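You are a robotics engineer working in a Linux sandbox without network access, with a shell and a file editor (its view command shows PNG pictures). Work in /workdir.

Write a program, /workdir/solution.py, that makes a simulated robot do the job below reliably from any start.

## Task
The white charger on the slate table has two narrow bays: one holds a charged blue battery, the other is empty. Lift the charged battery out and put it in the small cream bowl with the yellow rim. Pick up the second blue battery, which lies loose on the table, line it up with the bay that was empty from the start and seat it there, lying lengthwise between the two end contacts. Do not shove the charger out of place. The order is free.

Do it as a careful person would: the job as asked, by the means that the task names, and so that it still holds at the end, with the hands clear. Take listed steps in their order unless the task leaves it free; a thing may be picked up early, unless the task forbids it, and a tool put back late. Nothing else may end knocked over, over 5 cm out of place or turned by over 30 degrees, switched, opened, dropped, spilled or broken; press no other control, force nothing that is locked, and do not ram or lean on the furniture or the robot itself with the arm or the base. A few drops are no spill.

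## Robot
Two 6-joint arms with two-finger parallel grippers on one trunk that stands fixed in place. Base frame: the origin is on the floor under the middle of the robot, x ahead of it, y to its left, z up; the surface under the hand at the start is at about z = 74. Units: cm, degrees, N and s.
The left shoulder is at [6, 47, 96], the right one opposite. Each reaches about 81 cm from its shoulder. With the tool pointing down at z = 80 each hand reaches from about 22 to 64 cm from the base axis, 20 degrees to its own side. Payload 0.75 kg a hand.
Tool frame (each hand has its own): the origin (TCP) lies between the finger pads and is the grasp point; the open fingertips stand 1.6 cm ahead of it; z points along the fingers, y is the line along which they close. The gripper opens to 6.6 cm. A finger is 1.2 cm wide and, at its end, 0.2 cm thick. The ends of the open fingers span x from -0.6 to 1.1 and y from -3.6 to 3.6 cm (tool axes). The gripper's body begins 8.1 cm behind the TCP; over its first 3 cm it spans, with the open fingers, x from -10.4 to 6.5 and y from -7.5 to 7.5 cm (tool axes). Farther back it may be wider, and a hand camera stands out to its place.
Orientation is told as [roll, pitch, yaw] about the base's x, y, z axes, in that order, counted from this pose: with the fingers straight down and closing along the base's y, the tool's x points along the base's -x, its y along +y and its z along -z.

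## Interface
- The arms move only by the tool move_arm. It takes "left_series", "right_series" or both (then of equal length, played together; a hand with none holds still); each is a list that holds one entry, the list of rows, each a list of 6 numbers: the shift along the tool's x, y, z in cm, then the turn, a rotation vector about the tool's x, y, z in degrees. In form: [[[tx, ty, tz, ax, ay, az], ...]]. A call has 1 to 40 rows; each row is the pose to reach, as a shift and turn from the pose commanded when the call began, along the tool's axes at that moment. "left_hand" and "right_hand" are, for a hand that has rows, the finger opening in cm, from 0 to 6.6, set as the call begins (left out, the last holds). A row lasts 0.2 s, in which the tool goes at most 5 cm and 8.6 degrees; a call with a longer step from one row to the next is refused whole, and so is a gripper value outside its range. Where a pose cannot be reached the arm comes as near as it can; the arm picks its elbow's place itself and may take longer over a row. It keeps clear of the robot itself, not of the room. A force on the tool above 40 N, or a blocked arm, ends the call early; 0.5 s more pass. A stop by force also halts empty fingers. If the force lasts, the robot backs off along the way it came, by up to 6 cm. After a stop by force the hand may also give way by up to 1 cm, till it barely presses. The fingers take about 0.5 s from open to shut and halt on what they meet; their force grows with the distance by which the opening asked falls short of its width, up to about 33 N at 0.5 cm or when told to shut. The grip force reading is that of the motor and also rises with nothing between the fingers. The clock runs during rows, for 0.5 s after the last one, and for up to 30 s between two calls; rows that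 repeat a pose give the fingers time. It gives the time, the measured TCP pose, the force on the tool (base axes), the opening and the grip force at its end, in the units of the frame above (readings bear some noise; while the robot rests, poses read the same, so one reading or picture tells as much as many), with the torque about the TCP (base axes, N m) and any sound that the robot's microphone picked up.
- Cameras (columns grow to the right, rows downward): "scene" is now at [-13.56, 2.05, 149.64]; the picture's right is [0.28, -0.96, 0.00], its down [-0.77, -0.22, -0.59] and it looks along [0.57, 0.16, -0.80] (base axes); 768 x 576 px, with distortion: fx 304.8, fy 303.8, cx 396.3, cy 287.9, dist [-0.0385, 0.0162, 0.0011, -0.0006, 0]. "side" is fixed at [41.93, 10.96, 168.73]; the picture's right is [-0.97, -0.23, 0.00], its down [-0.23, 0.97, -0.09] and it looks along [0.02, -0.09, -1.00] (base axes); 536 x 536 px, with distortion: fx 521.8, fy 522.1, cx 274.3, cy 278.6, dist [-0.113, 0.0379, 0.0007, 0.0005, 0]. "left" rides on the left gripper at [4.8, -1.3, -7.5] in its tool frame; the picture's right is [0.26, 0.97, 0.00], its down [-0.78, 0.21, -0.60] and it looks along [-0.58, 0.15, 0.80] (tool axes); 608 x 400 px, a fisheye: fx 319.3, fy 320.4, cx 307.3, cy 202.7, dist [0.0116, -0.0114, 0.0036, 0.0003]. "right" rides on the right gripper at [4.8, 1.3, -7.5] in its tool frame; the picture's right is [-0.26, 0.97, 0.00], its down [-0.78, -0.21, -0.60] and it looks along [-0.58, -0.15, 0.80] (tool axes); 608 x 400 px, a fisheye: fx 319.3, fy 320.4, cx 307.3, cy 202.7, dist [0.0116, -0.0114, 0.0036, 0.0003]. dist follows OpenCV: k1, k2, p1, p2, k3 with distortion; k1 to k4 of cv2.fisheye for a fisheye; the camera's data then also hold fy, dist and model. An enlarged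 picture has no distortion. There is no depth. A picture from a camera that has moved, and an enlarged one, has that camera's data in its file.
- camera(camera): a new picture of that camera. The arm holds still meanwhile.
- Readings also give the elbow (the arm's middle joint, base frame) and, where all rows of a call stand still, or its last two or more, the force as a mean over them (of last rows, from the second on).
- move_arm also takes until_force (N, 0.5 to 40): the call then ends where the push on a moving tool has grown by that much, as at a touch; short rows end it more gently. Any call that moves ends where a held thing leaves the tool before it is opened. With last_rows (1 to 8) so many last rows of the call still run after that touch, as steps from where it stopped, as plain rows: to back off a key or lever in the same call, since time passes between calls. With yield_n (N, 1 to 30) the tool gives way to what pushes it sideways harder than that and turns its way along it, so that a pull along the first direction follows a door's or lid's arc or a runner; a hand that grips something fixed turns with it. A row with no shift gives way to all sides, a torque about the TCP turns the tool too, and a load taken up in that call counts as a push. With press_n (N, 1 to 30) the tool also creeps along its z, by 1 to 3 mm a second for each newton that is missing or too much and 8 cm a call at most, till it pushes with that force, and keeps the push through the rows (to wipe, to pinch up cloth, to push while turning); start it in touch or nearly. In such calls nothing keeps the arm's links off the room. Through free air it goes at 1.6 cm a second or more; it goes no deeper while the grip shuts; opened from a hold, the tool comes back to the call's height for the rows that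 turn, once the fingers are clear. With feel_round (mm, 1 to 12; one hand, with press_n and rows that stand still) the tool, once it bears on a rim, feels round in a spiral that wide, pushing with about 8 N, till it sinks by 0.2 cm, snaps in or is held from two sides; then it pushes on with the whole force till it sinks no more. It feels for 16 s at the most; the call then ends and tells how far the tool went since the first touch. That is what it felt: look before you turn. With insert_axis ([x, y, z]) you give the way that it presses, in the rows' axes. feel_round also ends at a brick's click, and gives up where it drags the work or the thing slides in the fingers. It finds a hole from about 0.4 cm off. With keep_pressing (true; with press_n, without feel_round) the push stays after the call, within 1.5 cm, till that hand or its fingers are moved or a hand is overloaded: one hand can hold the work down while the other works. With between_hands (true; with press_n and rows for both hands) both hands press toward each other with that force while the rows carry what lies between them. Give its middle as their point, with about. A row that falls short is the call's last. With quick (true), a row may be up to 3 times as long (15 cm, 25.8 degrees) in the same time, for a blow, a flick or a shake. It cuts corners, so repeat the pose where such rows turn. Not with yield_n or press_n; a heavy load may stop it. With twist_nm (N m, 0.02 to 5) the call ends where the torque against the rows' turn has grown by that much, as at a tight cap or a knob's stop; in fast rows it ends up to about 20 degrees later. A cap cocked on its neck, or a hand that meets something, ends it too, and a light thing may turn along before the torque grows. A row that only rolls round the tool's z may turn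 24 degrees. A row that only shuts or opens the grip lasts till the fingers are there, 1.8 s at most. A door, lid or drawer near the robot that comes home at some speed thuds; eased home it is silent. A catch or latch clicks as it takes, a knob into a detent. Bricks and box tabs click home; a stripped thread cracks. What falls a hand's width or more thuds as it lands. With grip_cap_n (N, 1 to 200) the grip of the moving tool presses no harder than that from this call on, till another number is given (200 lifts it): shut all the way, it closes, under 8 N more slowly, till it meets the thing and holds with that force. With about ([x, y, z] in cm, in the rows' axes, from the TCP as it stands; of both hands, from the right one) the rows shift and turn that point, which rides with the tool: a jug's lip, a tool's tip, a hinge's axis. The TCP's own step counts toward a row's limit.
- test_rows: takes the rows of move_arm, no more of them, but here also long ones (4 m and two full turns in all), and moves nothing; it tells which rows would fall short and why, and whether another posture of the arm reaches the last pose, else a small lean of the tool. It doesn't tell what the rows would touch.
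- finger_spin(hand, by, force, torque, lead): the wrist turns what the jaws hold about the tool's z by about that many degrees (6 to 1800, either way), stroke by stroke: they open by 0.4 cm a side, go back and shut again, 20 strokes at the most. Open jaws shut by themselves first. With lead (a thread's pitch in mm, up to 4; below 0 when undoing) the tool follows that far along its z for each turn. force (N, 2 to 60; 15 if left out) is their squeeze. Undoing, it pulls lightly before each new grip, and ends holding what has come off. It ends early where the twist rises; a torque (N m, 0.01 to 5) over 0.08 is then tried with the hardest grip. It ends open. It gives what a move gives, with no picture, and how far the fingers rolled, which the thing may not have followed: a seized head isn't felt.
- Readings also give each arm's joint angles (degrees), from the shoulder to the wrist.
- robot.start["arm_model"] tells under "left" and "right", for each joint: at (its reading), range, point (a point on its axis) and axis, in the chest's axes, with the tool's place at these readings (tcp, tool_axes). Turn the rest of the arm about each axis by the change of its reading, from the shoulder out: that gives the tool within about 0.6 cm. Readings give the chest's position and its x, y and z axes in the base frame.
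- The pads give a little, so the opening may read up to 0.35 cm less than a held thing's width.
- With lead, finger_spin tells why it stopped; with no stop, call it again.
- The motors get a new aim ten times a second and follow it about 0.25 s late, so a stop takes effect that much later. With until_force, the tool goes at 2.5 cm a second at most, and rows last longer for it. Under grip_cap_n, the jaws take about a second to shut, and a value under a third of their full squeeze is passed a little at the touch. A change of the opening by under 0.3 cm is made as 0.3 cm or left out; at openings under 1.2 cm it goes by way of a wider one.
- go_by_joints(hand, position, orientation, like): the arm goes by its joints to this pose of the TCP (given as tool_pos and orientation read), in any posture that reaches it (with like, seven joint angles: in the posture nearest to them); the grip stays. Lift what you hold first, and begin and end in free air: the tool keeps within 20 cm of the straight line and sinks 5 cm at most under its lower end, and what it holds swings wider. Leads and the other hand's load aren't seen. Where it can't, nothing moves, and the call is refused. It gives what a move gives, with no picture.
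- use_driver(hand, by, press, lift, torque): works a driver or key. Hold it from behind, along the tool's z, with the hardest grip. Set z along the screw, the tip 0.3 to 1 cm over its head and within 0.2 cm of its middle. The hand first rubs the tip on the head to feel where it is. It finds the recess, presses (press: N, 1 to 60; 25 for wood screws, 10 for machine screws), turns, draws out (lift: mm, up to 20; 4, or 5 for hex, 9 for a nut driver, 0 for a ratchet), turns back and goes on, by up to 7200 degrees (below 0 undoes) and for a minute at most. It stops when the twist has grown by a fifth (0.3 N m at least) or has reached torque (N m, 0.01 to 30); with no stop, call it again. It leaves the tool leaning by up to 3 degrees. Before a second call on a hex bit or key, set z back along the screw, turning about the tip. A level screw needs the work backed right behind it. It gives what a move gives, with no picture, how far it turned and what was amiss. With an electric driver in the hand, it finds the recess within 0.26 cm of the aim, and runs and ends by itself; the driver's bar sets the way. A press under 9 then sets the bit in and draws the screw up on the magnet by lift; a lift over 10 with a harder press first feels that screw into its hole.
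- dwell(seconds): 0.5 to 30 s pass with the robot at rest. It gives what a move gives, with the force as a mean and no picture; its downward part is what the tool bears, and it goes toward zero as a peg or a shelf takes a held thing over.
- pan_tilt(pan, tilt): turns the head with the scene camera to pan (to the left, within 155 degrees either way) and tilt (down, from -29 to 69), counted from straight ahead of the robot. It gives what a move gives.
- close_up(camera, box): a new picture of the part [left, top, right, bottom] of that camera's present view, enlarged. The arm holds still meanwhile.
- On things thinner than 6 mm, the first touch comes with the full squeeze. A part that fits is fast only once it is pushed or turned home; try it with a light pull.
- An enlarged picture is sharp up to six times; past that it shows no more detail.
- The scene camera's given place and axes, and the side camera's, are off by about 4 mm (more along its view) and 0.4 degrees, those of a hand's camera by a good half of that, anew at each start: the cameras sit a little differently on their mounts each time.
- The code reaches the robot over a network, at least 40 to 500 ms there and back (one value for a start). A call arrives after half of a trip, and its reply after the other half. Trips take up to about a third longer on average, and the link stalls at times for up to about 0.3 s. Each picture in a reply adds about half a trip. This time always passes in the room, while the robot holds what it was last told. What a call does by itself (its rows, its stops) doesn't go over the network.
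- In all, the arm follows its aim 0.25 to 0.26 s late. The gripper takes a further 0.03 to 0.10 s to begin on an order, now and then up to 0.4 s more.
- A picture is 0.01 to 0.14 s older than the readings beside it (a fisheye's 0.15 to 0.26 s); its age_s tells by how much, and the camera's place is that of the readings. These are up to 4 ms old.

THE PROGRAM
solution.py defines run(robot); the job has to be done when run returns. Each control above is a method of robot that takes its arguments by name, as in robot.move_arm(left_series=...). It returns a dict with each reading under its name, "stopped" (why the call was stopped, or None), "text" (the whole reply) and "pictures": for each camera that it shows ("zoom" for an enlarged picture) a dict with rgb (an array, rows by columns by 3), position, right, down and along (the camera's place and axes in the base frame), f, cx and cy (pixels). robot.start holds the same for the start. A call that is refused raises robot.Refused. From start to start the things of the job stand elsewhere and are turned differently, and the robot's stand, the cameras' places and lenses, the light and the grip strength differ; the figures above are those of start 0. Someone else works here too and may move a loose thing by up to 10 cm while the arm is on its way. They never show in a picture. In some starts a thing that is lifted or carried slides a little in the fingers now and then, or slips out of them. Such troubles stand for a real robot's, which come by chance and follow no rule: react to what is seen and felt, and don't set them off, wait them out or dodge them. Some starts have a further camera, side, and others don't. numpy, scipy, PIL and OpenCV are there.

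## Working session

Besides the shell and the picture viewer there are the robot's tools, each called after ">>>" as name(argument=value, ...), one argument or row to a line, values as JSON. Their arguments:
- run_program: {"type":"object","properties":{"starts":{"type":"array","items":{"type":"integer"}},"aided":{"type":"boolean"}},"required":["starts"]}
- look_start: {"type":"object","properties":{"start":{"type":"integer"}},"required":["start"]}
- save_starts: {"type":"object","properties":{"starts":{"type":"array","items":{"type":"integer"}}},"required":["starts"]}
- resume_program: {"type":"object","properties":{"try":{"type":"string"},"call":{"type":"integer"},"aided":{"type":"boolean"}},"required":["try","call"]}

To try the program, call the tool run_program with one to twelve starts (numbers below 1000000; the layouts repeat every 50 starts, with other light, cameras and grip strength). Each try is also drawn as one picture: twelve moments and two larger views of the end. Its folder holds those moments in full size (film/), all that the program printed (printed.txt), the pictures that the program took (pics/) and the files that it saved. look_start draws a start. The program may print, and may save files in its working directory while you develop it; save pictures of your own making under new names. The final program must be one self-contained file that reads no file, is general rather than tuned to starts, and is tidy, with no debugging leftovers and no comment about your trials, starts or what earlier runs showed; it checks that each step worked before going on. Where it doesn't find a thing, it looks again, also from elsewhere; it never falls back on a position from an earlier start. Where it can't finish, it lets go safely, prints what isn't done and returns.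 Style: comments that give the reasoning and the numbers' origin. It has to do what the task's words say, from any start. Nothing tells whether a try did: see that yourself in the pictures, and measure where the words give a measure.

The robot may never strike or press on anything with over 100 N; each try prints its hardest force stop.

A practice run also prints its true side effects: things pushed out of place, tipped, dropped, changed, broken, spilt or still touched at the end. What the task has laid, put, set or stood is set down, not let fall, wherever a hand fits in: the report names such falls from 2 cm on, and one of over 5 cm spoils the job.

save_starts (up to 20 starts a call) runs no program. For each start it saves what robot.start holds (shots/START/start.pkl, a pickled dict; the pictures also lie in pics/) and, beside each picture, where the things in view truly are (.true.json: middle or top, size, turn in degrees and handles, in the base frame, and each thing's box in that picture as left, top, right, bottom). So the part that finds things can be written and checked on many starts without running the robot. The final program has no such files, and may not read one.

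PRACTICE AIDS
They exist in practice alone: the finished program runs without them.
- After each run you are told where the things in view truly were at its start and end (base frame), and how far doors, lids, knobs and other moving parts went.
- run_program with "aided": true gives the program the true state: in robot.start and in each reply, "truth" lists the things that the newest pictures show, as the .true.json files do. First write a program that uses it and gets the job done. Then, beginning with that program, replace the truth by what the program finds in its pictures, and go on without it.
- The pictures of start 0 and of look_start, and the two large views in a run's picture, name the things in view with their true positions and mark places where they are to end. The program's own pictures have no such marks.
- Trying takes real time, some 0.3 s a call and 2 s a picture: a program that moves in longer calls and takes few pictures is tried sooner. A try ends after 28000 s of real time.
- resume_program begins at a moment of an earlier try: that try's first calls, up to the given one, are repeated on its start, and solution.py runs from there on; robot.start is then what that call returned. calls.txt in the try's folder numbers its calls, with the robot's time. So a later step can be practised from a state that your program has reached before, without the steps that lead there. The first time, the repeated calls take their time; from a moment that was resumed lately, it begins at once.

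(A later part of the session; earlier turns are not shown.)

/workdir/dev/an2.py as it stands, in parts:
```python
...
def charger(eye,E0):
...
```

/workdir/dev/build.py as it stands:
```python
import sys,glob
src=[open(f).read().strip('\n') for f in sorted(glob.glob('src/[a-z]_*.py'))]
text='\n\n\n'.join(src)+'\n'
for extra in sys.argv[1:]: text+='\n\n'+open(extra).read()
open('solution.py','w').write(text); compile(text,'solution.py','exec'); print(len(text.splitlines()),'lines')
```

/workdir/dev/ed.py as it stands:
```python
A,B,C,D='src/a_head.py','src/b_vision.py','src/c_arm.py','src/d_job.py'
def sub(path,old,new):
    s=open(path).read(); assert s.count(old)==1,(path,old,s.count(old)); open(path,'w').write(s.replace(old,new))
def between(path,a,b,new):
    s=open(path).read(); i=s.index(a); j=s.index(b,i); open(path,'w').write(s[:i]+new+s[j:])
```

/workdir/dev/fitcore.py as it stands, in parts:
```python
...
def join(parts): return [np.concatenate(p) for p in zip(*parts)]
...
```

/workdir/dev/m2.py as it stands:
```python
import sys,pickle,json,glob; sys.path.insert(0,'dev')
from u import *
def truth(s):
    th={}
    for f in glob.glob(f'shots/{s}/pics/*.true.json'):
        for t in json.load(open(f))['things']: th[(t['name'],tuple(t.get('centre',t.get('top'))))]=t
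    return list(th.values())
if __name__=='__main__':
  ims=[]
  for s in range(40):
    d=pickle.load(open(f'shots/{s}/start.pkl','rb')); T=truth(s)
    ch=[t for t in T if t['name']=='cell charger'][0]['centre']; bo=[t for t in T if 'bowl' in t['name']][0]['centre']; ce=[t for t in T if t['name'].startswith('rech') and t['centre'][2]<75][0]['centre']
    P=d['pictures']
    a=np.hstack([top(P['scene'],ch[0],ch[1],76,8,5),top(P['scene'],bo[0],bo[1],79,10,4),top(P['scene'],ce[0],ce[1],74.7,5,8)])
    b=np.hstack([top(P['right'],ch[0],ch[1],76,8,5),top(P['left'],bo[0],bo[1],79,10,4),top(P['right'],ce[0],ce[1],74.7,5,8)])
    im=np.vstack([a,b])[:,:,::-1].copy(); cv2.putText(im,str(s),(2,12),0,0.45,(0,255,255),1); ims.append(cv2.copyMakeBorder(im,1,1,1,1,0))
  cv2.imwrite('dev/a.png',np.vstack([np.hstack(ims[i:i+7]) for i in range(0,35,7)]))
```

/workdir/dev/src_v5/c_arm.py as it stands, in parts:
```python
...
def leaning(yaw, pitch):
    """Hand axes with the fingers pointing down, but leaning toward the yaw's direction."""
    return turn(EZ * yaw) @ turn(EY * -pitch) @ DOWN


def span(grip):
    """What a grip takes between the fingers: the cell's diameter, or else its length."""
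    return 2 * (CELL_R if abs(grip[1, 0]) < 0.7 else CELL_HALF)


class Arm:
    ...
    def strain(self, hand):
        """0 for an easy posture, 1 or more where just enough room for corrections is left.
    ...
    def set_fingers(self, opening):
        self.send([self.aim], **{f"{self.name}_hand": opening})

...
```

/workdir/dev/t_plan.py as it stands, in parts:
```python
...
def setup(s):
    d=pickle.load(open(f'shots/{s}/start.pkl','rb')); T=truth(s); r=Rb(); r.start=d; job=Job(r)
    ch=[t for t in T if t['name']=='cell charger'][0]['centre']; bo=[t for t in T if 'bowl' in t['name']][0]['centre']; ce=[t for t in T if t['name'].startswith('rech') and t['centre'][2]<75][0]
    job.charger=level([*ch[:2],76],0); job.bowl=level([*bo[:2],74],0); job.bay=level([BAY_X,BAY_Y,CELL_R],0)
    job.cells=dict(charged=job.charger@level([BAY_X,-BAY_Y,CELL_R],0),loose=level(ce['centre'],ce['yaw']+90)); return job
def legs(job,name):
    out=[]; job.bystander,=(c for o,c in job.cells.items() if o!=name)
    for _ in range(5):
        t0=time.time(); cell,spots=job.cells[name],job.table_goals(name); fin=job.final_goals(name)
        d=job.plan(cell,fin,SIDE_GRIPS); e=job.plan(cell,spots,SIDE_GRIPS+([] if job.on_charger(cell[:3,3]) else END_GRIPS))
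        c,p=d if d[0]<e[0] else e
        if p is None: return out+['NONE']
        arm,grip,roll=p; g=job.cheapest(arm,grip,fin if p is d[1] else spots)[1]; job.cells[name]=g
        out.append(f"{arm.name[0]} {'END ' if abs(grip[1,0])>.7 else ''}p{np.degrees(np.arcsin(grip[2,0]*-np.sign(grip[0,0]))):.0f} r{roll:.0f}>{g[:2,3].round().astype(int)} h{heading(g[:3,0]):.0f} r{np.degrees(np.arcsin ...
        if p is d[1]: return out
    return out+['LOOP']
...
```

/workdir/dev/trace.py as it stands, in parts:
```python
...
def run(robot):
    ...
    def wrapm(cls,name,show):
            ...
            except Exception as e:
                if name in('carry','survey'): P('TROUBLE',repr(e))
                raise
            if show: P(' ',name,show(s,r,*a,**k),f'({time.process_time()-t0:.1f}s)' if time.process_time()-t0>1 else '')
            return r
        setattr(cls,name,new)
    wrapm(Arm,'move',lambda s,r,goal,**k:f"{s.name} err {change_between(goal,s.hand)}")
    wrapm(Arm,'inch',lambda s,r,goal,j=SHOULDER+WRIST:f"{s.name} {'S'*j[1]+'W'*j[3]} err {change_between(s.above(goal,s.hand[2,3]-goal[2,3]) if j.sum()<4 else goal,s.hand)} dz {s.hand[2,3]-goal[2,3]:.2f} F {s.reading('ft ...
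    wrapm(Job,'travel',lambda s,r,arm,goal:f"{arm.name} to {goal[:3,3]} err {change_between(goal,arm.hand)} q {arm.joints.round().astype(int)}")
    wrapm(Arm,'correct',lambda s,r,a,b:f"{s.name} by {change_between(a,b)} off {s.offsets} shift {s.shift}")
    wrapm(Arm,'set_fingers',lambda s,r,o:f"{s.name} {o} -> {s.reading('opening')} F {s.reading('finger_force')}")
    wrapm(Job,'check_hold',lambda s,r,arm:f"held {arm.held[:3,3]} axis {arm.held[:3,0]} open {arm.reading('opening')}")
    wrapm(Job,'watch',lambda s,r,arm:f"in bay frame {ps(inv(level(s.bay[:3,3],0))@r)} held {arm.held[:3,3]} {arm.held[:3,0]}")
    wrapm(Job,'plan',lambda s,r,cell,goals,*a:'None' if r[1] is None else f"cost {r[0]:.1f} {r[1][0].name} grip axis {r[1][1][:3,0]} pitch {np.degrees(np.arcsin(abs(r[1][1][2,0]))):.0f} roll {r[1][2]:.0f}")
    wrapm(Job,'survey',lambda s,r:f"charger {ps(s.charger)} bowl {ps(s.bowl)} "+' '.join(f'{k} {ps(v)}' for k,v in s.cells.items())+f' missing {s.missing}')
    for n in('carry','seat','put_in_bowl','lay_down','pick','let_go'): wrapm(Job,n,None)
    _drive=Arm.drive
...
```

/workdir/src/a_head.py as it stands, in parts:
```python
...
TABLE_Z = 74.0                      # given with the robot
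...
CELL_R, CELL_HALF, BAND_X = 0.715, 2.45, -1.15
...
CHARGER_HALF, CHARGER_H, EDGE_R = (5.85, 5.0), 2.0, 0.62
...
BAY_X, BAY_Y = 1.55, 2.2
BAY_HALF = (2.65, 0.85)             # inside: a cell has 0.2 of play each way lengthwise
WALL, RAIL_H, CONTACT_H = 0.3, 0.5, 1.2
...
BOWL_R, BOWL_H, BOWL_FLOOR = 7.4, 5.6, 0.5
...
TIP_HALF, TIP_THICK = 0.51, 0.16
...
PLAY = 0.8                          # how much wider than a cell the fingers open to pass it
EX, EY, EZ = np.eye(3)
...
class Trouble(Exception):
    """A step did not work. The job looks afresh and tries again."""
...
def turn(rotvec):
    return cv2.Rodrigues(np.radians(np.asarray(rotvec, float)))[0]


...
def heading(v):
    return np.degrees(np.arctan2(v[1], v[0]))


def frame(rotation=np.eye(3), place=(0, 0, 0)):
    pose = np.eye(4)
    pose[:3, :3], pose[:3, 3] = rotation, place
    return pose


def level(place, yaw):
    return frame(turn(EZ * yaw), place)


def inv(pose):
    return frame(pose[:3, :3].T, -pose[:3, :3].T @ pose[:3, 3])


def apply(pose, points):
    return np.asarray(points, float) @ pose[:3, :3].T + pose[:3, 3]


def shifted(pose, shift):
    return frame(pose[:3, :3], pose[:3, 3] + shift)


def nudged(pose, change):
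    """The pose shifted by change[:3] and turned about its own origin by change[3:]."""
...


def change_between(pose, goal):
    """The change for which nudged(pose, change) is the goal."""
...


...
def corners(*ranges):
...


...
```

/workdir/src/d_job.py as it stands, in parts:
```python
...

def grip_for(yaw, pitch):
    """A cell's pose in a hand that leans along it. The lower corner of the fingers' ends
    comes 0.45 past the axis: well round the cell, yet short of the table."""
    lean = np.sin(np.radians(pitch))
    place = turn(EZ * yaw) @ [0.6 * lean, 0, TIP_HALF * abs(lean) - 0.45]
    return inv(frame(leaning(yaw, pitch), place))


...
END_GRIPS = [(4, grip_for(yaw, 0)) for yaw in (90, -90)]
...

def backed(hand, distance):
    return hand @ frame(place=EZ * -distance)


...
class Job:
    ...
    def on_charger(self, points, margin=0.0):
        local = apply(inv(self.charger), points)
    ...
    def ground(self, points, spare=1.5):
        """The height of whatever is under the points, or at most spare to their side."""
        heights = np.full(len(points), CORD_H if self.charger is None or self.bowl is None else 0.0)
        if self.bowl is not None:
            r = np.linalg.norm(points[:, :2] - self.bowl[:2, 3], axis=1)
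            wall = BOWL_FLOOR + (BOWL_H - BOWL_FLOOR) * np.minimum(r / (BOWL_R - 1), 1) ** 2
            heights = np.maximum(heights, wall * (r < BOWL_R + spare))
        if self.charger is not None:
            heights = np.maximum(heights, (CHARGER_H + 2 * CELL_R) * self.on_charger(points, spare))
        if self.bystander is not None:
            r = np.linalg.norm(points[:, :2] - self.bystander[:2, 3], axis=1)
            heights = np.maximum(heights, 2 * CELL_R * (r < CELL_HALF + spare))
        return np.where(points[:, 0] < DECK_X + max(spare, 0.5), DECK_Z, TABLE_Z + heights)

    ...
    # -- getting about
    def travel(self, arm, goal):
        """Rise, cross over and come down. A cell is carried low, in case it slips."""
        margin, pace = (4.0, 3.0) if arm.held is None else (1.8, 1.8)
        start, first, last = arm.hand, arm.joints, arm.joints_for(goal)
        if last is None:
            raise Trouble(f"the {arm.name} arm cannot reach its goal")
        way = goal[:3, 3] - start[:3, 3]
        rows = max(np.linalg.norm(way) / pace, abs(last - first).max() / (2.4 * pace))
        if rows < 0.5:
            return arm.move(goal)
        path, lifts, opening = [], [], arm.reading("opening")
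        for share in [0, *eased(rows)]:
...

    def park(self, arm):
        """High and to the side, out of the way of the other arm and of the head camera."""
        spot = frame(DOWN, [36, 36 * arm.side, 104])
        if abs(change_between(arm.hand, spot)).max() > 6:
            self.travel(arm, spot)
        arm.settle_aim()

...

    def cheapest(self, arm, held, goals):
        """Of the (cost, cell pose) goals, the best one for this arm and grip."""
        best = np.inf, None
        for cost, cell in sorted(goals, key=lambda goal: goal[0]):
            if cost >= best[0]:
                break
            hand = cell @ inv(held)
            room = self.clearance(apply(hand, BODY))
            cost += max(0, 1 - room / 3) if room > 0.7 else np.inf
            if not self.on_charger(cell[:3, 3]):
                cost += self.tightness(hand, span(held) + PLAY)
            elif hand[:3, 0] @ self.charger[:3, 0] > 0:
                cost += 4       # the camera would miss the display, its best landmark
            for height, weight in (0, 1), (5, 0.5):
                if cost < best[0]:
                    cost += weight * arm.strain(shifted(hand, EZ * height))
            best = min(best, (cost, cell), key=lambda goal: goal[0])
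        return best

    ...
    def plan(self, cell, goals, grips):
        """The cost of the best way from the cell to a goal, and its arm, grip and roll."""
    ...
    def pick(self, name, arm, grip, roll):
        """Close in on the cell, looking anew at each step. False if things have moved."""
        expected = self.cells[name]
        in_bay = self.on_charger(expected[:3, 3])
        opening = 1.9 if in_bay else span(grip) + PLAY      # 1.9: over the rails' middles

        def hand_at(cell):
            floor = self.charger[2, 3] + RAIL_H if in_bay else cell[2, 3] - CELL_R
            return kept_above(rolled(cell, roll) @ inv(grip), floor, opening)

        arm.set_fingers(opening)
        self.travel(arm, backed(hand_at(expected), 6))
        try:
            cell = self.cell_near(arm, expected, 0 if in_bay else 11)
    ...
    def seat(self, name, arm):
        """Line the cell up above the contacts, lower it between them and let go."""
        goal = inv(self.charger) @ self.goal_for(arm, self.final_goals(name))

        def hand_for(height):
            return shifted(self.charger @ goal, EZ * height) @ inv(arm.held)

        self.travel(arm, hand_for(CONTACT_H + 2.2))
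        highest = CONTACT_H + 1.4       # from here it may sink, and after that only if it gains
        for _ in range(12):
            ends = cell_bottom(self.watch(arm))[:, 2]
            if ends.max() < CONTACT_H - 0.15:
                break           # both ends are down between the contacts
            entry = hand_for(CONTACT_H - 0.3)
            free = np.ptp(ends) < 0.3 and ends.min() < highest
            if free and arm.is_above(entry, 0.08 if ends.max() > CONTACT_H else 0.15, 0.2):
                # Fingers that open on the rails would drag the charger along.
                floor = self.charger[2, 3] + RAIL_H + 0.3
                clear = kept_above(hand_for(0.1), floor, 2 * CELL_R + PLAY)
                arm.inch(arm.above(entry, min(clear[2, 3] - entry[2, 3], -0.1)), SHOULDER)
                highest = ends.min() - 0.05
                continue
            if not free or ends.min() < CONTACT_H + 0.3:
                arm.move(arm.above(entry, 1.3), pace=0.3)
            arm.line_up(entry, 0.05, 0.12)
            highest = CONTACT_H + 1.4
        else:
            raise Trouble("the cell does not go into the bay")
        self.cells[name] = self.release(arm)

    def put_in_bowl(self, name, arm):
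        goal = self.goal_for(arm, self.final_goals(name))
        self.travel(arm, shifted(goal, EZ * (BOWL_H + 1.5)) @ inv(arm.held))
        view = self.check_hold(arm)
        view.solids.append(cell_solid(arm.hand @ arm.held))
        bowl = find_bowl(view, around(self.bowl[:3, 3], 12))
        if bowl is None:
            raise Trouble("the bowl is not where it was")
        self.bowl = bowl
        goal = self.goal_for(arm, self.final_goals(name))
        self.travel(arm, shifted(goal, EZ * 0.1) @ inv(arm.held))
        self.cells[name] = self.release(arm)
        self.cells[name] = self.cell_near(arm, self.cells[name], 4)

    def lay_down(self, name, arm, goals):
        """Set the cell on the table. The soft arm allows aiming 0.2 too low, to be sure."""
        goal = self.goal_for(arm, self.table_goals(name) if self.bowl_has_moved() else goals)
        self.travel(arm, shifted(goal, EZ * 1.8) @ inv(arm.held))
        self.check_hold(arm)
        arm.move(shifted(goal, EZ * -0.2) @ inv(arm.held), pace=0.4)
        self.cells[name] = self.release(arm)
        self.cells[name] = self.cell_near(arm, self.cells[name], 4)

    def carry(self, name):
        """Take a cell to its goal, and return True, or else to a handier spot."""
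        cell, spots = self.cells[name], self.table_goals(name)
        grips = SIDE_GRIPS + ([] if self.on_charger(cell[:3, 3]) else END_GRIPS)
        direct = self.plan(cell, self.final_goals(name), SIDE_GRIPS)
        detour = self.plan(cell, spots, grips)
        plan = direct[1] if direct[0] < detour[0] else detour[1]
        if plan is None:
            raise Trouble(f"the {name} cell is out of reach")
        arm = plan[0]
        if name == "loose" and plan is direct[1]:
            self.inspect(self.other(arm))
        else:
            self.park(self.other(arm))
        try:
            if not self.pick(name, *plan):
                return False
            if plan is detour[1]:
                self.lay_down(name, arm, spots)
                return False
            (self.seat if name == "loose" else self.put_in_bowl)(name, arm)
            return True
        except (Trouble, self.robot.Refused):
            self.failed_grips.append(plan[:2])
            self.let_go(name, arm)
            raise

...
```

```bash
cd /workdir && cat > dev/sumd.py <<'E'
import sys,re,ast,numpy as np
for run in sys.argv[1:]:
    print('==',run); T=open(run+'/dev.txt').read().splitlines(); tr=None; show=False; miss=0
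    for l in T:
        if 'truth' in l:
            k=l.index('] ['); cells=ast.literal_eval(l[l.index('truth')+6:k+1]); things=dict(ast.literal_eval(l[k+2:]))
            if 'rger' in things: ch=things['rger']
            tr=[([round(c[0]-ch[0],1),round(c[1]-ch[1],1),round(c[2]-76,1)],y+90) for c,y,t in cells]
        elif 'TROUBLE' in l or 'STOPPED' in l: print('  ',l[:130])
        elif ' survey ' in l:
            m=re.search(r'charger \[([^\]]*)\]',l); c=np.array(m[1].split(),float)
            est=[(np.round(np.array(p.split(),float)-c,1).tolist(),h,t) for p,h,t in re.findall(r'(?:charged|loose) \[([^\]]*)\] h(\S+) t(\S+)',l)]
            print('  ',l[:7],'seen',est,l[l.index('missing')+8:][:11],'\n             true',tr,ch)
        elif ' PICK' in l: print('  ',l[:l.index(' at ')])
E
python3 dev/sumd.py runs/019_start{51,86,59,53} | cut -c1-190 | awk '!(/nowhere|out of reach/ && c[$3$4$5$6$7]++>1)' | head -150
```

```text
== runs/019_start51
     25.9  seen [([1.6, -2.1, 0.6], '0.2', '-0.3'), ([-4.9, -22.8, -1.3], '-124.0', '0.0')] set() (2.2s 
             true [([1.6, -2.1, 0.7], 0.0), ([-5.0, -22.8, -1.3], 231.0)] [44.6, -5.0]
     36.4 PICK charged right [-0.98  0.00  0.17] pitch 10 roll 0
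     69.0 TROUBLE Trouble('DROP of charged at [-1.60  3.10  3.60] yaw 34')
     88.8  seen [([-3.0, 4.0, 0.7], '47.1', '-0.4'), ([-4.9, -22.8, -1.3], '-124.0', '0.0')] set() (1.6s 
             true [([-3.0, 3.9, 0.7], 48.0), ([-5.1, -22.8, -1.3], 231.0)] [44.7, -5.0]
     99.8 PICK charged right [-0.97  0.00  0.26] pitch 15 roll 0
    133.7 TROUBLE Trouble('DROP of charged at [-1.90 -1.20  3.50] yaw -36')
    227.1  seen [([-2.0, -1.3, 3.3], '-36.1', '-0.0'), ([-4.9, -22.9, -1.3], '-132.0', '0.0')] {'charged'} 
             true [([-37.2, -13.1, -70.7], 149.0), ([-5.0, -22.8, -1.3], 231.0)] [44.6, -5.0]
    235.3 PICK loose right [-0.94  0.00  0.34] pitch 20 roll -10
    294.7 TROUBLE Trouble('DROP of loose at [-0.10 -0.50  4.00] yaw 167')
    397.5  seen [([-1.7, 0.4, 0.6], '163.6', '-0.7'), ([-0.2, -0.5, 3.8], '167.4', '0.1')] {'loose'} ( 
             true [([-37.3, -13.1, -70.7], 149.0), ([-1.7, 0.4, 0.7], 164.0)] [44.7, -5.0]
    397.5 PICK charged right [ 0.97 -0.00 -0.26] pitch 15 roll 0
    428.4 TROUBLE Trouble('the fingers did not shut on the cell')
    522.7  seen [([-1.6, 0.4, 0.6], '161.6', '-0.6'), ([-0.2, -0.5, 3.8], '166.3', '0.1')] {'loose'} ( 
             true [([-37.4, -13.4, -70.7], 149.0), ([-1.6, 0.4, 0.7], 162.0)] [44.8, -4.7]
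    522.7 PICK charged right [ 0.94 -0.00 -0.34] pitch 20 roll 0
    556.5 TROUBLE Trouble('the fingers did not shut on the cell')
    651.9  seen [([-1.6, 0.4, 0.6], '160.8', '-0.6'), ([-0.2, -0.5, 3.8], '165.2', '0.1')] {'loose'} ( 
             true [([-37.6, -13.8, -70.7], 149.0), ([-1.6, 0.4, 0.7], 161.0)] [45.0, -4.3]
    651.9 PICK charged left [ 0.94 -0.00 -0.34] pitch 20 roll 2
    684.6 TROUBLE Trouble('the fingers did not shut on the cell')
    780.1  seen [([-1.6, 0.4, 0.6], '161.1', '-0.7'), ([-0.2, -0.5, 3.8], '164.2', '0.1')] {'loose'} ( 
             true [([-37.8, -14.1, -70.7], 149.0), ([-1.7, 0.5, 0.7], 161.0)] [45.2, -4.0]
    780.1 PICK charged right [ 0.91 -0.00 -0.42] pitch 25 roll 0
    812.3 TROUBLE Trouble('the fingers did not shut on the cell')
    906.4  seen [([-1.7, 0.5, 0.6], '158.4', '-0.7'), ([-0.2, -0.4, 3.8], '162.8', '0.1')] {'loose'} ( 
             true [([-38.0, -14.6, -70.7], 149.0), ([-1.6, 0.5, 0.7], 158.0)] [45.4, -3.5]
    906.4 PICK charged left [ 0.94 -0.00 -0.34] pitch 20 roll 0
    950.7 TROUBLE Trouble('the fingers did not shut on the cell')
   1045.8  seen [([-1.6, 0.5, 0.7], '159.7', '-0.8'), ([-0.2, -0.4, 3.8], '161.4', '0.1')] {'loose'} ( 
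             true [([-38.1, -14.9, -70.7], 149.0), ([-1.6, 0.5, 0.7], 159.0)] [45.5, -3.2]
   1045.8 PICK charged left [ 0.94 -0.00 -0.34] pitch 20 roll 0
   1083.1 TROUBLE Trouble('the fingers did not shut on the cell')
   1178.6  seen [([-1.6, 0.6, 0.7], '158.5', '-0.8'), ([-0.2, -0.4, 3.8], '160.2', '0.1')] {'loose'} ( 
             true [([-38.2, -15.3, -70.7], 149.0), ([-1.6, 0.5, 0.7], 158.0)] [45.6, -2.8]
   1178.6 PICK charged left [ 0.94 -0.00 -0.34] pitch 20 roll 0
   1209.7 TROUBLE Trouble('the fingers did not shut on the cell')
   1304.9  seen [([-1.6, 0.6, 0.6], '160.7', '-0.7'), ([-0.2, -0.4, 3.8], '159.6', '0.1')] {'loose'} ( 
             true [([-38.2, -15.4, -70.7], 149.0), ([-1.5, 0.6, 0.7], 161.0)] [45.6, -2.7]
   1304.9 PICK charged left [ 0.97 -0.00 -0.26] pitch 15 roll 2
   1336.1 TROUBLE Trouble('the fingers did not shut on the cell')
   1429.7  seen [([-1.5, 0.5, 0.7], '160.2', '-0.4'), ([-0.2, -0.4, 3.8], '158.4', '0.1')] {'loose'} ( 
             true [([-38.3, -15.8, -70.7], 149.0), ([-1.5, 0.5, 0.7], 160.0)] [45.7, -2.3]
   1429.7 PICK charged left [ 0.91 -0.00 -0.42] pitch 25 roll 0
   1482.3 PICK charged left [ 1.00 -0.00 -0.09] pitch 5 roll 0
== runs/019_start86
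     23.7  seen [([1.6, -2.1, 0.6], '-0.2', '-0.1'), ([-15.0, -20.4, -1.3], '-116.0', '0.0')] set() (2.2s 
             true [([1.6, -2.1, 0.7], 0.0), ([-14.8, -20.1, -1.3], 244.0)] [49.7, 0.0]
     31.9 PICK charged right [-0.87  0.00  0.50] pitch 30 roll 2
     59.8 TROUBLE Trouble('DROP of charged at [-2.00 -4.70  4.20] yaw 24')
     78.0  seen [([-4.8, -4.5, 0.7], '-95.4', '-0.1'), ([-15.0, -20.4, -1.3], '-116.0', '0.0')] set() (1.5s 
             true [([-4.8, -4.5, 0.7], 265.0), ([-14.8, -20.1, -1.3], 244.0)] [49.7, 0.0]
     86.4 PICK charged right [ 0.97 -0.00 -0.26] pitch 15 roll 0
    115.5 TROUBLE Trouble('DROP of charged at [-4.40 -3.30  4.20] yaw 174')
    133.1  seen [([-4.0, -3.1, 0.7], '174.7', '-0.1'), ([-15.1, -20.4, -1.3], '-116.0', '0.0')] set() (1.5s 
             true [([-4.0, -3.1, 0.7], 174.0), ([-14.8, -20.1, -1.3], 244.0)] [49.7, 0.0]
    140.8 PICK charged right [ 0.91 -0.00 -0.42] pitch 25 roll 0
    184.7 PICK charged left [ 1.00 -0.00 -0.09] pitch 5 roll 0
    243.9 PICK loose right [ 1.00 -0.00 -0.09] pitch 5 roll 0
    272.5 TROUBLE Trouble('DROP of loose at [-0.40 -4.80  4.10] yaw 199')
    290.5  seen [([-14.8, 16.5, -0.8], '24.0', '0.0'), ([-24.0, -14.7, -1.3], '104.0', '0.0')] set()  
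             true [([-14.4, 16.4, -0.8], 21.0), ([-23.6, -14.8, -1.3], 106.0)] [49.7, 0.0]
    290.5 PICK loose right [-0.87  0.00  0.50] pitch 30 roll 5
    325.5 TROUBLE Trouble('DROP of loose at [-2.80 -5.50  3.80] yaw 130')
    350.6  seen [([-14.8, 16.5, -0.8], '24.0', '0.0'), ([-9.7, -19.1, -1.3], '-36.0', '0.0')] set()  
             true [([-14.4, 16.4, -0.8], 21.0), ([-9.7, -18.7, -1.3], -36.0)] [49.7, 0.0]
    358.6 PICK loose right [-0.98  0.00  0.17] pitch 10 roll 0
    408.3 PICK loose left [-0.87  0.00  0.50] pitch 30 roll 0
    471.8  seen [([-14.8, 16.4, -0.8], '24.0', '0.0'), ([1.6, 2.3, 0.8], '0.0', '-0.1')] set() (1.4s 
             true [([-14.4, 16.4, -0.8], 21.0), ([1.6, 2.2, 0.7], 0.0)] [49.7, 0.0]
== runs/019_start59
     28.8  seen [([1.6, -2.1, 0.6], '0.1', '-0.2'), ([-1.9, -24.7, -1.3], '72.0', '0.0')] set() (2.2s 
             true [([1.6, -2.1, 0.7], 0.0), ([-1.8, -24.8, -1.3], 72.0)] [49.6, -5.0]
     37.6 PICK charged right [-0.91  0.00  0.42] pitch 25 roll 0
     73.3 TROUBLE Trouble('DROP of charged at [ 3.30  2.50  3.50] yaw -5')
     94.3  seen [([-7.2, 16.3, -1.3], '32.0', '0.0'), ([-1.9, -24.6, -1.3], '72.0', '0.0')] set()  
             true [([-1.9, -24.8, -1.3], 72.0), ([-7.2, 16.2, -1.3], 29.0)] [49.7, -5.0]
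    103.7 PICK charged left [-0.97  0.00  0.26] pitch 15 roll 10
    160.1 PICK loose right [-0.87  0.00  0.50] pitch 30 roll 0
    205.4 TROUBLE Trouble('DROP of loose at [-3.20 -3.40  4.00] yaw 34')
    243.3  seen [([-12.3, 26.4, -0.8], '40.0', '0.0'), ([-31.0, 34.6, -1.3], '-148.0', '0.0')] set() (1.1s 
             true [([-12.0, 26.6, -0.8], 41.0), ([-31.5, 34.2, -1.3], 215.0)] [49.7, -5.0]
    243.3 TROUBLE Trouble('the loose cell is out of reach')
    272.6  seen [([-12.3, 26.4, -0.8], '40.0', '0.0'), ([-31.0, 34.6, -1.3], '-148.0', '0.0')] set()  
             true [([-12.0, 26.6, -0.8], 41.0), ([-31.5, 34.2, -1.3], 215.0)] [49.7, -5.0]
    272.6 TROUBLE Trouble('the loose cell is out of reach')
    302.9  seen [([-12.3, 26.4, -0.8], '40.0', '0.0'), ([-31.0, 34.6, -1.3], '-148.0', '0.0')] set()  
             true [([-12.0, 26.6, -0.8], 41.0), ([-31.5, 34.2, -1.3], 215.0)] [49.7, -5.0]
    332.8  seen [([-12.1, 26.6, -0.8], '40.0', '0.0'), ([-31.0, 34.6, -1.3], '-148.0', '0.0')] set()  
             true [([-12.0, 26.6, -0.8], 41.0), ([-31.5, 34.2, -1.3], 215.0)] [49.7, -5.0]
    361.7  seen [([-12.3, 26.4, -0.8], '40.0', '0.0'), ([-31.0, 34.6, -1.3], '-148.0', '0.0')] set()  
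             true [([-12.0, 26.6, -0.8], 41.0), ([-31.5, 34.2, -1.3], 215.0)] [49.7, -5.0]
    390.9  seen [([-12.1, 26.6, -0.8], '40.0', '0.0'), ([-31.0, 34.6, -1.3], '-148.0', '0.0')] set()  
             true [([-12.0, 26.6, -0.8], 41.0), ([-31.5, 34.2, -1.3], 215.0)] [49.7, -5.0]
    421.0  seen [([-12.3, 26.4, -0.8], '40.0', '0.0'), ([-31.0, 34.6, -1.3], '-148.0', '0.0')] set() (1.0s 
             true [([-12.0, 26.6, -0.8], 41.0), ([-31.5, 34.2, -1.3], 215.0)] [49.7, -5.0]
    451.1  seen [([-12.1, 26.6, -0.8], '40.0', '0.0'), ([-31.0, 34.6, -1.3], '-148.0', '0.0')] set()  
             true [([-12.0, 26.6, -0.8], 41.0), ([-31.5, 34.2, -1.3], 215.0)] [49.7, -5.0]
    480.5  seen [([-12.1, 26.6, -0.8], '40.0', '0.0'), ([-31.0, 34.6, -1.3], '-148.0', '0.0')] set()  
             true [([-12.0, 26.6, -0.8], 41.0), ([-31.5, 34.2, -1.3], 215.0)] [49.7, -5.0]
    509.4  seen [([-12.1, 26.6, -0.8], '40.0', '0.0'), ([-31.0, 34.6, -1.3], '-148.0', '0.0')] set()  
             true [([-12.0, 26.6, -0.8], 41.0), ([-31.5, 34.2, -1.3], 215.0)] [49.7, -5.0]
== runs/019_start53
     24.2  seen [([1.6, -2.1, 0.6], '-0.0', '-0.1'), ([-13.3, -18.8, -1.3], '128.0', '0.0')] set() (2.3s 
             true [([1.6, -2.1, 0.7], 0.0), ([-12.6, -18.8, -1.3], 134.0)] [44.6, -10.0]
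     36.8 PICK charged right [-0.97  0.00  0.26] pitch 15 roll 0
     69.2 TROUBLE Trouble('DROP of charged at [ 0.60 -2.00  4.10] yaw -9')
     88.2  seen [([1.8, -1.3, 1.2], '-46.7', '-0.4'), ([-13.3, -18.7, -1.3], '128.0', '0.0')] set() (1.5s 
             true [([1.9, -1.3, 1.2], 134.0), ([-12.6, -18.8, -1.3], 134.0)] [44.6, -10.0]
    101.4 PICK charged right [-0.94  0.00  0.34] pitch 20 roll 0
    138.7 TROUBLE Trouble('DROP of charged at [-1.30 -4.00  3.80] yaw -0')
    157.4  seen [([-1.4, -4.1, 0.7], '-0.5', '-0.1'), ([-13.3, -18.7, -1.3], '128.0', '0.0')] set() (1.5s 
             true [([-1.3, -4.1, 0.7], 180.0), ([-12.6, -18.8, -1.3], 134.0)] [44.6, -10.0]
    169.4 PICK charged right [-0.97  0.00  0.26] pitch 15 roll 0
    201.0 TROUBLE Trouble('the fingers did not shut on the cell')
    219.8  seen [([-1.4, -4.4, 0.7], '-0.6', '0.2'), ([-13.4, -19.2, -1.3], '128.0', '0.0')] set() (1.5s 
             true [([-1.4, -4.4, 0.7], 179.0), ([-12.8, -19.2, -1.3], 134.0)] [44.8, -9.6]
    232.6 PICK charged right [-0.98  0.00  0.17] pitch 10 roll 0
    284.6 PICK loose right [-0.98  0.00  0.17] pitch 10 roll 0
    319.7 TROUBLE Trouble('DROP of loose at [ 1.40 -0.40  3.80] yaw 200')
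    350.6  seen [([-18.0, 17.6, -0.8], '88.0', '0.0'), ([2.5, -0.2, 0.7], '180.0', '-0.2')] set() (1.4s 
             true [([-17.8, 17.3, -0.8], -80.0), ([2.5, -0.2, 0.7], 180.0)] [44.8, -9.6]
    359.4 PICK loose right [ 0.98 -0.00 -0.17] pitch 10 roll 0
    393.7 TROUBLE Trouble('DROP of loose at [ 1.60 -3.20  3.50] yaw 184')
    487.2  seen [([-18.1, 17.6, -0.8], '96.0', '0.0'), ([1.4, -3.3, 3.2], '-176.8', '0.3')] {'loose'} ( 
             true [([-17.8, 17.3, -0.8], -80.0), ([-0.5, -52.9, -75.3], 167.0)] [44.8, -9.6]
    575.2  seen [([-17.6, 17.7, -0.8], '96.0', '0.0'), ([1.4, -3.3, 3.2], '-176.8', '0.3')] {'loose'} ( 
             true [([-17.8, 17.3, -0.8], -80.0), ([-0.5, -52.9, -75.3], 167.0)] [44.8, -9.6]
    662.8  seen [([-17.6, 17.7, -0.8], '96.0', '0.0'), ([1.4, -3.3, 3.2], '-176.8', '0.3')] {'loose'} ( 
             true [([-17.8, 17.3, -0.8], -80.0), ([-0.5, -52.9, -75.3], 167.0)] [44.8, -9.6]
    752.0  seen [([-18.0, 17.7, -0.8], '88.0', '0.0'), ([1.4, -3.3, 3.2], '-176.8', '0.3')] {'loose'} ( 
             true [([-17.8, 17.3, -0.8], -80.0), ([-0.5, -52.9, -75.3], 167.0)] [44.8, -9.6]
    841.0  seen [([-18.0, 17.6, -0.8], '88.0', '0.0'), ([1.4, -3.3, 3.2], '-176.8', '0.3')] {'loose'} ( 
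             true [([-17.8, 17.3, -0.8], -80.0), ([-0.5, -52.9, -75.3], 167.0)] [44.8, -9.6]
    929.7  seen [([-18.0, 17.7, -0.8], '88.0', '0.0'), ([1.4, -3.3, 3.2], '-176.8', '0.3')] {'loose'} ( 
             true [([-17.8, 17.3, -0.8], -80.0), ([-0.5, -52.9, -75.3], 167.0)] [44.8, -9.6]
   1017.5  seen [([-18.0, 17.7, -0.8], '88.0', '0.0'), ([1.4, -3.3, 3.2], '-176.8', '0.3')] {'loose'} ( 
             true [([-17.8, 17.3, -0.8], -80.0), ([-0.5, -52.9, -75.3], 167.0)] [44.8, -9.6]
```

```bash
cd /workdir && python3 - <<'E'
exec(open('dev/ed.py').read())
between(D,'def grip_for','def backed','''def grip_for(yaw, pitch, along=0):
    """A cell's pose in a hand that leans along it. The lower corner of the fingers' ends
    comes 0.45 past the axis: well round the cell, yet short of the table."""
    lean = np.sin(np.radians(pitch))
    place = turn(EZ * yaw) @ [0.6 * lean + along, 0, TIP_HALF * abs(lean) - 0.45]
    return inv(frame(leaning(yaw, pitch), place))


def lean_cost(pitch):
    """A slight lean suits the arms best. Past 30 degrees the camera sees a cell almost end on."""
    return ((pitch - 10) / 30) ** 2 + 0.4 * max(pitch - 30, 0)


# Grips as (cost, grip). The odd ones, off the middle or by the ends, get a cell out of a
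# tight spot and onto the open table.
GRIPS = [(lean_cost(pitch), grip_for(yaw, pitch))
         for pitch in (*range(5, 46, 5), 0, -10, -20, -30) for yaw in (0, 180)]
ODD_GRIPS = [(2 + lean_cost(pitch), grip_for(yaw, pitch, along))
             for pitch in (10, 20, 30, 40, -10) for yaw in (0, 180) for along in (-1.3, 1.3)
             ] + [(4, grip_for(yaw, 0)) for yaw in (90, -90)]
DETOUR, REVERSED, BRUSHING = 3, 8, 30       # the costs of these three drawbacks


''')
s=open(D).read().replace('SIDE_GRIPS','GRIPS'); open(D,'w').write(s)
sub(D,'''        grips = GRIPS + ([] if self.on_charger(cell[:3, 3]) else END_GRIPS)
''','')
sub(D,"self.plan(cell, spots, grips)","self.plan(cell, spots, GRIPS + ODD_GRIPS)")
sub(D,"(CHARGER_H + 2 * CELL_R) * self.on_charger(points, spare)","(CHARGER_H + CONTACT_H) * self.on_charger(points, spare)")
sub(D,'''            heights = np.maximum(heights, 2 * CELL_R * (r < CELL_HALF + spare))
''','''            top = self.bystander[2, 3] + CELL_R - TABLE_Z
            heights = np.maximum(heights, top * (r < CELL_HALF + spare))
''')
sub(D,'''    def travel(self, arm, goal):
        """Rise, cross over and come down. A cell is carried low, in case it slips."""
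        margin, pace = (4.0, 3.0) if arm.held is None else (1.8, 1.8)
''','''    def travel(self, arm, goal, margin=4.0, pace=3.0):
        """Rise to a margin above all that is on the way, cross over and come down."""
''')
sub(D,'''    def park(self, arm):''','''    def bring(self, arm, cell):
        """Carry the held cell to a pose, and low, in case it slips. One that falls on the
        charger's edges rolls far, so the way leads round the charger's front and crosses
        its top lengthwise only."""
        stops = [arm.hand @ arm.held, cell]
        if self.on_charger(np.linspace(stops[0][:3, 3], cell[:3, 3], 20), CELL_HALF).any():
            front = -CHARGER_HALF[0] - CELL_HALF - 1.8
            backs = [min(front - (inv(self.charger) @ stop)[0, 3], 0) for stop in stops]
            stops[1:1] = [shifted(stop, self.charger[:3, 0] * back)
                          for stop, back in zip(stops, backs) if back < -1]
        for start, stop in zip(stops, stops[1:]):
            hand = stop @ inv(arm.held)
            if stop is cell or arm.strain(hand) < np.inf:
                # Heights are best known at the charger, where the hand takes its bearings.
                close = self.on_charger(np.array([start, stop])[:, :3, 3]).any()
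                self.travel(arm, hand, *((0.9, 1.2) if close else (1.8, 1.8)))

    def park(self, arm):''')
sub(D,'''    def cheapest(self, arm, held, goals):''','''    def meets_contact(self, hand, grip):
        """Whether the last centimetre of a finger, open or shut, comes close to a contact."""
        sections = ((-0.6, 0, 0.6), 0.45, 0), ((-0.85, 0, 0.7), 0.85, -0.9)
        points = np.vstack([corners(xs, span(grip) / 2 + np.array([0, y]), [z]) * [1, s, 1]
                            for xs, y, z in sections for s in (1, -1)])
        x, y, z = apply(inv(self.charger) @ hand, points).T
        return ((abs(abs(x - BAY_X) - BAY_HALF[0] - WALL / 2) < WALL / 2 + 0.3)
                & (abs(abs(y) - BAY_Y) < BAY_HALF[1] + 0.15) & (z < CONTACT_H + 0.2)).any()

    def cheapest(self, arm, held, goals):''')
sub(D,'''            elif hand[:3, 0] @ self.charger[:3, 0] > 0:''','''            elif self.meets_contact(hand, held):
                continue
            elif hand[:3, 0] @ self.charger[:3, 0] > 0:''')
sub(D,'''        in_bay = self.on_charger(expected[:3, 3])
        opening = 1.9 if in_bay else span(grip) + PLAY      # 1.9: over the rails' middles
''','''        in_bay = self.on_charger(expected[:3, 3])
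        opening = span(grip) + (0.47 if in_bay else PLAY)       # 0.47: over the rails' middles
''')
sub(D,'''        self.travel(arm, hand_for(CONTACT_H + 2.2))
        highest = CONTACT_H + 1.4       # from here it may sink, and after that only if it gains
''','''        self.bring(arm, hand_for(CONTACT_H + 1.5) @ arm.held)
        highest = 0     # it may sink once it has been lined up, and on only if it gains
''')
sub(D,"self.travel(arm, shifted(goal, EZ * (BOWL_H + 1.5)) @ inv(arm.held))","self.bring(arm, shifted(goal, EZ * (BOWL_H + 1.5)))")
sub(D,"self.travel(arm, shifted(goal, EZ * 0.1) @ inv(arm.held))","self.bring(arm, shifted(goal, EZ * 0.1))")
sub(D,"self.travel(arm, shifted(goal, EZ * 1.8) @ inv(arm.held))","self.bring(arm, shifted(goal, EZ * 1.8))")
t=open('dev/trace.py').read().replace("wrapm(Job,'travel',lambda s,r,arm,goal:","wrapm(Job,'travel',lambda s,r,arm,goal,*a:"); open('dev/trace.py','w').write(t)
t=open('dev/t_plan.py').read().replace("SIDE_GRIPS+([] if job.on_charger(cell[:3,3]) else END_GRIPS)","GRIPS+ODD_GRIPS").replace("SIDE_GRIPS","GRIPS").replace("""{'END ' if abs(grip[1,0])>.7 else ''}""","""{'END ' if abs(grip[1,0])>.7 else 'OFF ' if np.linalg.norm(grip[:3,3])>1 else ''}"""); open('dev/t_plan.py','w').write(t)
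E
cat > dev/t_odd.py <<'E'
src=open('dev/t_plan.py').read().split("if __name__")[0]; exec(src)
rng=np.random.default_rng(int(sys.argv[1]))
for s in map(int,sys.argv[2:]):
    for p,y in (([-1.6,.4,.65],163),([-1.3,-4.1,.65],0),([-1.2,0,.65],0),([4.2,0.1,.65],0),([1.9,-1.3,1.2],-46),([-3.5,1,.65],90),([-1.2,-2.2,1.6],0)):
        job=setup(s); job.cells['charged']=job.charger@level(p,y); print(s,p,y,' , '.join(legs(job,'charged')),flush=True)
E
(python3 dev/t_odd.py 0 1 0 > /tmp/p1.txt 2>&1 &) ; python3 dev/t_plan.py 0 1 2 3 13 34 38 2>&1 | cut -c1-220; sleep 45; cat /tmp/p1.txt | cut -c1-200
```

```text
0 [49.7  0. ] r p30 r2>[30  0] h0 r0 c5.4/inf 2s , l p5 r0>[49 21] h0 r0 c0.0/0.0 2s  ##  r p10 r5>[30  0] h-150 r0 c4.4/8.7 3s , l p30 r0>[51  2] h0 r-5 c1.3/1.3 3s
1 [44.6 -5. ] r p10 r0>[30  0] h0 r0 c3.1/inf 3s , l p5 r0>[36 14] h0 r0 c0.0/0.0 3s  ##  r p20 r-5>[46 -3] h0 r5 c2.0/2.0 4s
2 [54.6 -5. ] r p30 r0>[30 -4] h120 r0 c4.9/11.2 6s , l p10 r0>[38 10] h20 r0 c0.2/0.2 6s  ##  r p30 r0>[56 -3] h0 r15 c3.7/3.7 2s
3 [ 44.7 -10. ] r p15 r0>[27  8] h100 r0 c0.4/0.4 6s  ##  r p10 r0>[46 -8] h0 r0 c0.1/0.1 3s
13 [44.6 -5. ] r p10 r0>[30 -4] h-30 r0 c3.2/3.8 6s , l p10 r0>[34 11] h0 r0 c0.2/0.2 6s  ##  r p-0 r0>[30 -4] h120 r0 c3.4/4.0 4s , r p25 r0>[46 -3] h0 r0 c0.3/0.3 3s
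34 [44.7  0. ] r p25 r0>[30  0] h0 r0 c3.4/8.9 3s , l p5 r0>[47 20] h0 r0 c0.0/0.0 3s  ##  r p30 r0>[46  2] h0 r10 c2.0/2.0 4s
38 [ 49.6 -10. ] r p15 r0>[35  5] h60 r0 c0.4/0.4 6s  ##  r p20 r-5>[51 -8] h0 r0 c1.4/1.4 4s
1 [-1.6, 0.4, 0.65] 163 r OFF p20 r0>[30  0] h180 r0 c5.1/inf 2s , l p5 r0>[36 14] h0 r0 c0.0/0.0 3s
1 [-1.3, -4.1, 0.65] 0 r OFF p10 r0>[30  0] h0 r0 c5.0/inf 2s , l p5 r0>[36 14] h0 r0 c0.0/0.0 3s
1 [-1.2, 0, 0.65] 0 r OFF p10 r0>[30  0] h0 r0 c5.0/inf 2s , l p5 r0>[36 14] h0 r0 c0.0/0.0 3s
1 [4.2, 0.1, 0.65] 0 r OFF p20 r0>[30  0] h0 r0 c5.2/inf 2s , l p5 r0>[36 14] h0 r0 c0.0/0.0 3s
1 [1.9, -1.3, 1.2] -46 l p30 r0>[30  0] h0 r0 c5.3/inf 4s , l p5 r0>[36 14] h0 r0 c0.0/0.0 3s
1 [-3.5, 1, 0.65] 90 r p10 r0>[30  0] h0 r0 c3.0/3.3 3s , l p5 r0>[36 14] h0 r0 c0.0/0.0 3s
1 [-1.2, -2.2, 1.6] 0 r OFF p10 r0>[30  0] h0 r0 c5.0/inf 2s , l p5 r0>[36 14] h0 r0 c0.0/0.0 3s
0 [-1.6, 0.4, 0.65] 163 l OFF p30 r0>[32  0] h180 r0 c5.5/inf 2s , l p5 r0>[49 21] h40 r0 c0.0/0.0 3s
0 [-1.3, -4.1, 0.65] 0 r OFF p20 r0>[30  0] h0 r0 c5.3/inf 2s , l p5 r0>[49 21] h0 r0 c0.0/0.0 2s
0 [-1.2, 0, 0.65] 0 r OFF p30 r0>[30  0] h120 r0 c6.6/inf 2s , l p5 r0>[49 21] h40 r0 c0.0/0.0 2s
0 [4.2, 0.1, 0.65] 0 l p40 r-2>[32  0] h0 r0 c13.7/inf 2s , l p5 r0>[49 21] h0 r0 c0.0/0.0 2s
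0 [1.9, -1.3, 1.2] -46 l p30 r0>[30  0] h0 r0 c4.6/inf 2s , l p5 r0>[49 21] h0 r0 c0.0/0.0 3s
0 [-3.5, 1, 0.65] 90 l p20 r2>[49 21] h60 r0 c3.0/3.0 2s
0 [-1.2, -2.2, 1.6] 0 r OFF p30 r0>[30  0] h120 r0 c5.5/inf 2s , l p5 r0>[49 21] h40 r0 c0.0/0.0 2s
```

```bash
cd /workdir && cat > dev/drop.py <<'E'
# ---- development only: drop cells on purpose along their real way, to practise recovery ----
_travel=Job.travel; _drops={'charged':3,'loose':3}
def travel(job,arm,goal,margin=4.0,pace=3.0):
    if not hasattr(job,'rng'): job.rng=np.random.default_rng(int(abs(np.sum(job.robot.start['left_tool_pos'])*1000)))
    name='loose' if job.bystander is job.cells['charged'] else 'charged'
    if margin==0.9 and _drops[name]:
        _drops[name]-=1; share=job.rng.uniform(0.05,0.8)
        if job.on_charger((goal@arm.held)[:3,3]): share=1-share
        _travel(job,arm,nudged(arm.hand,change_between(arm.hand,goal)*share),margin,pace)
        p=inv(job.charger)@arm.hand@arm.held; arm.set_fingers(2.4); job.robot.dwell(seconds=1)
        raise Trouble(f'DROP of {name} at {p[:3,3].round(1)} yaw {heading(p[:3,0]):.0f}')
    _travel(job,arm,goal,margin,pace)
Job.travel=travel
E
python3 dev/build.py dev/trace.py dev/drop.py
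```

```text
1609 lines
```

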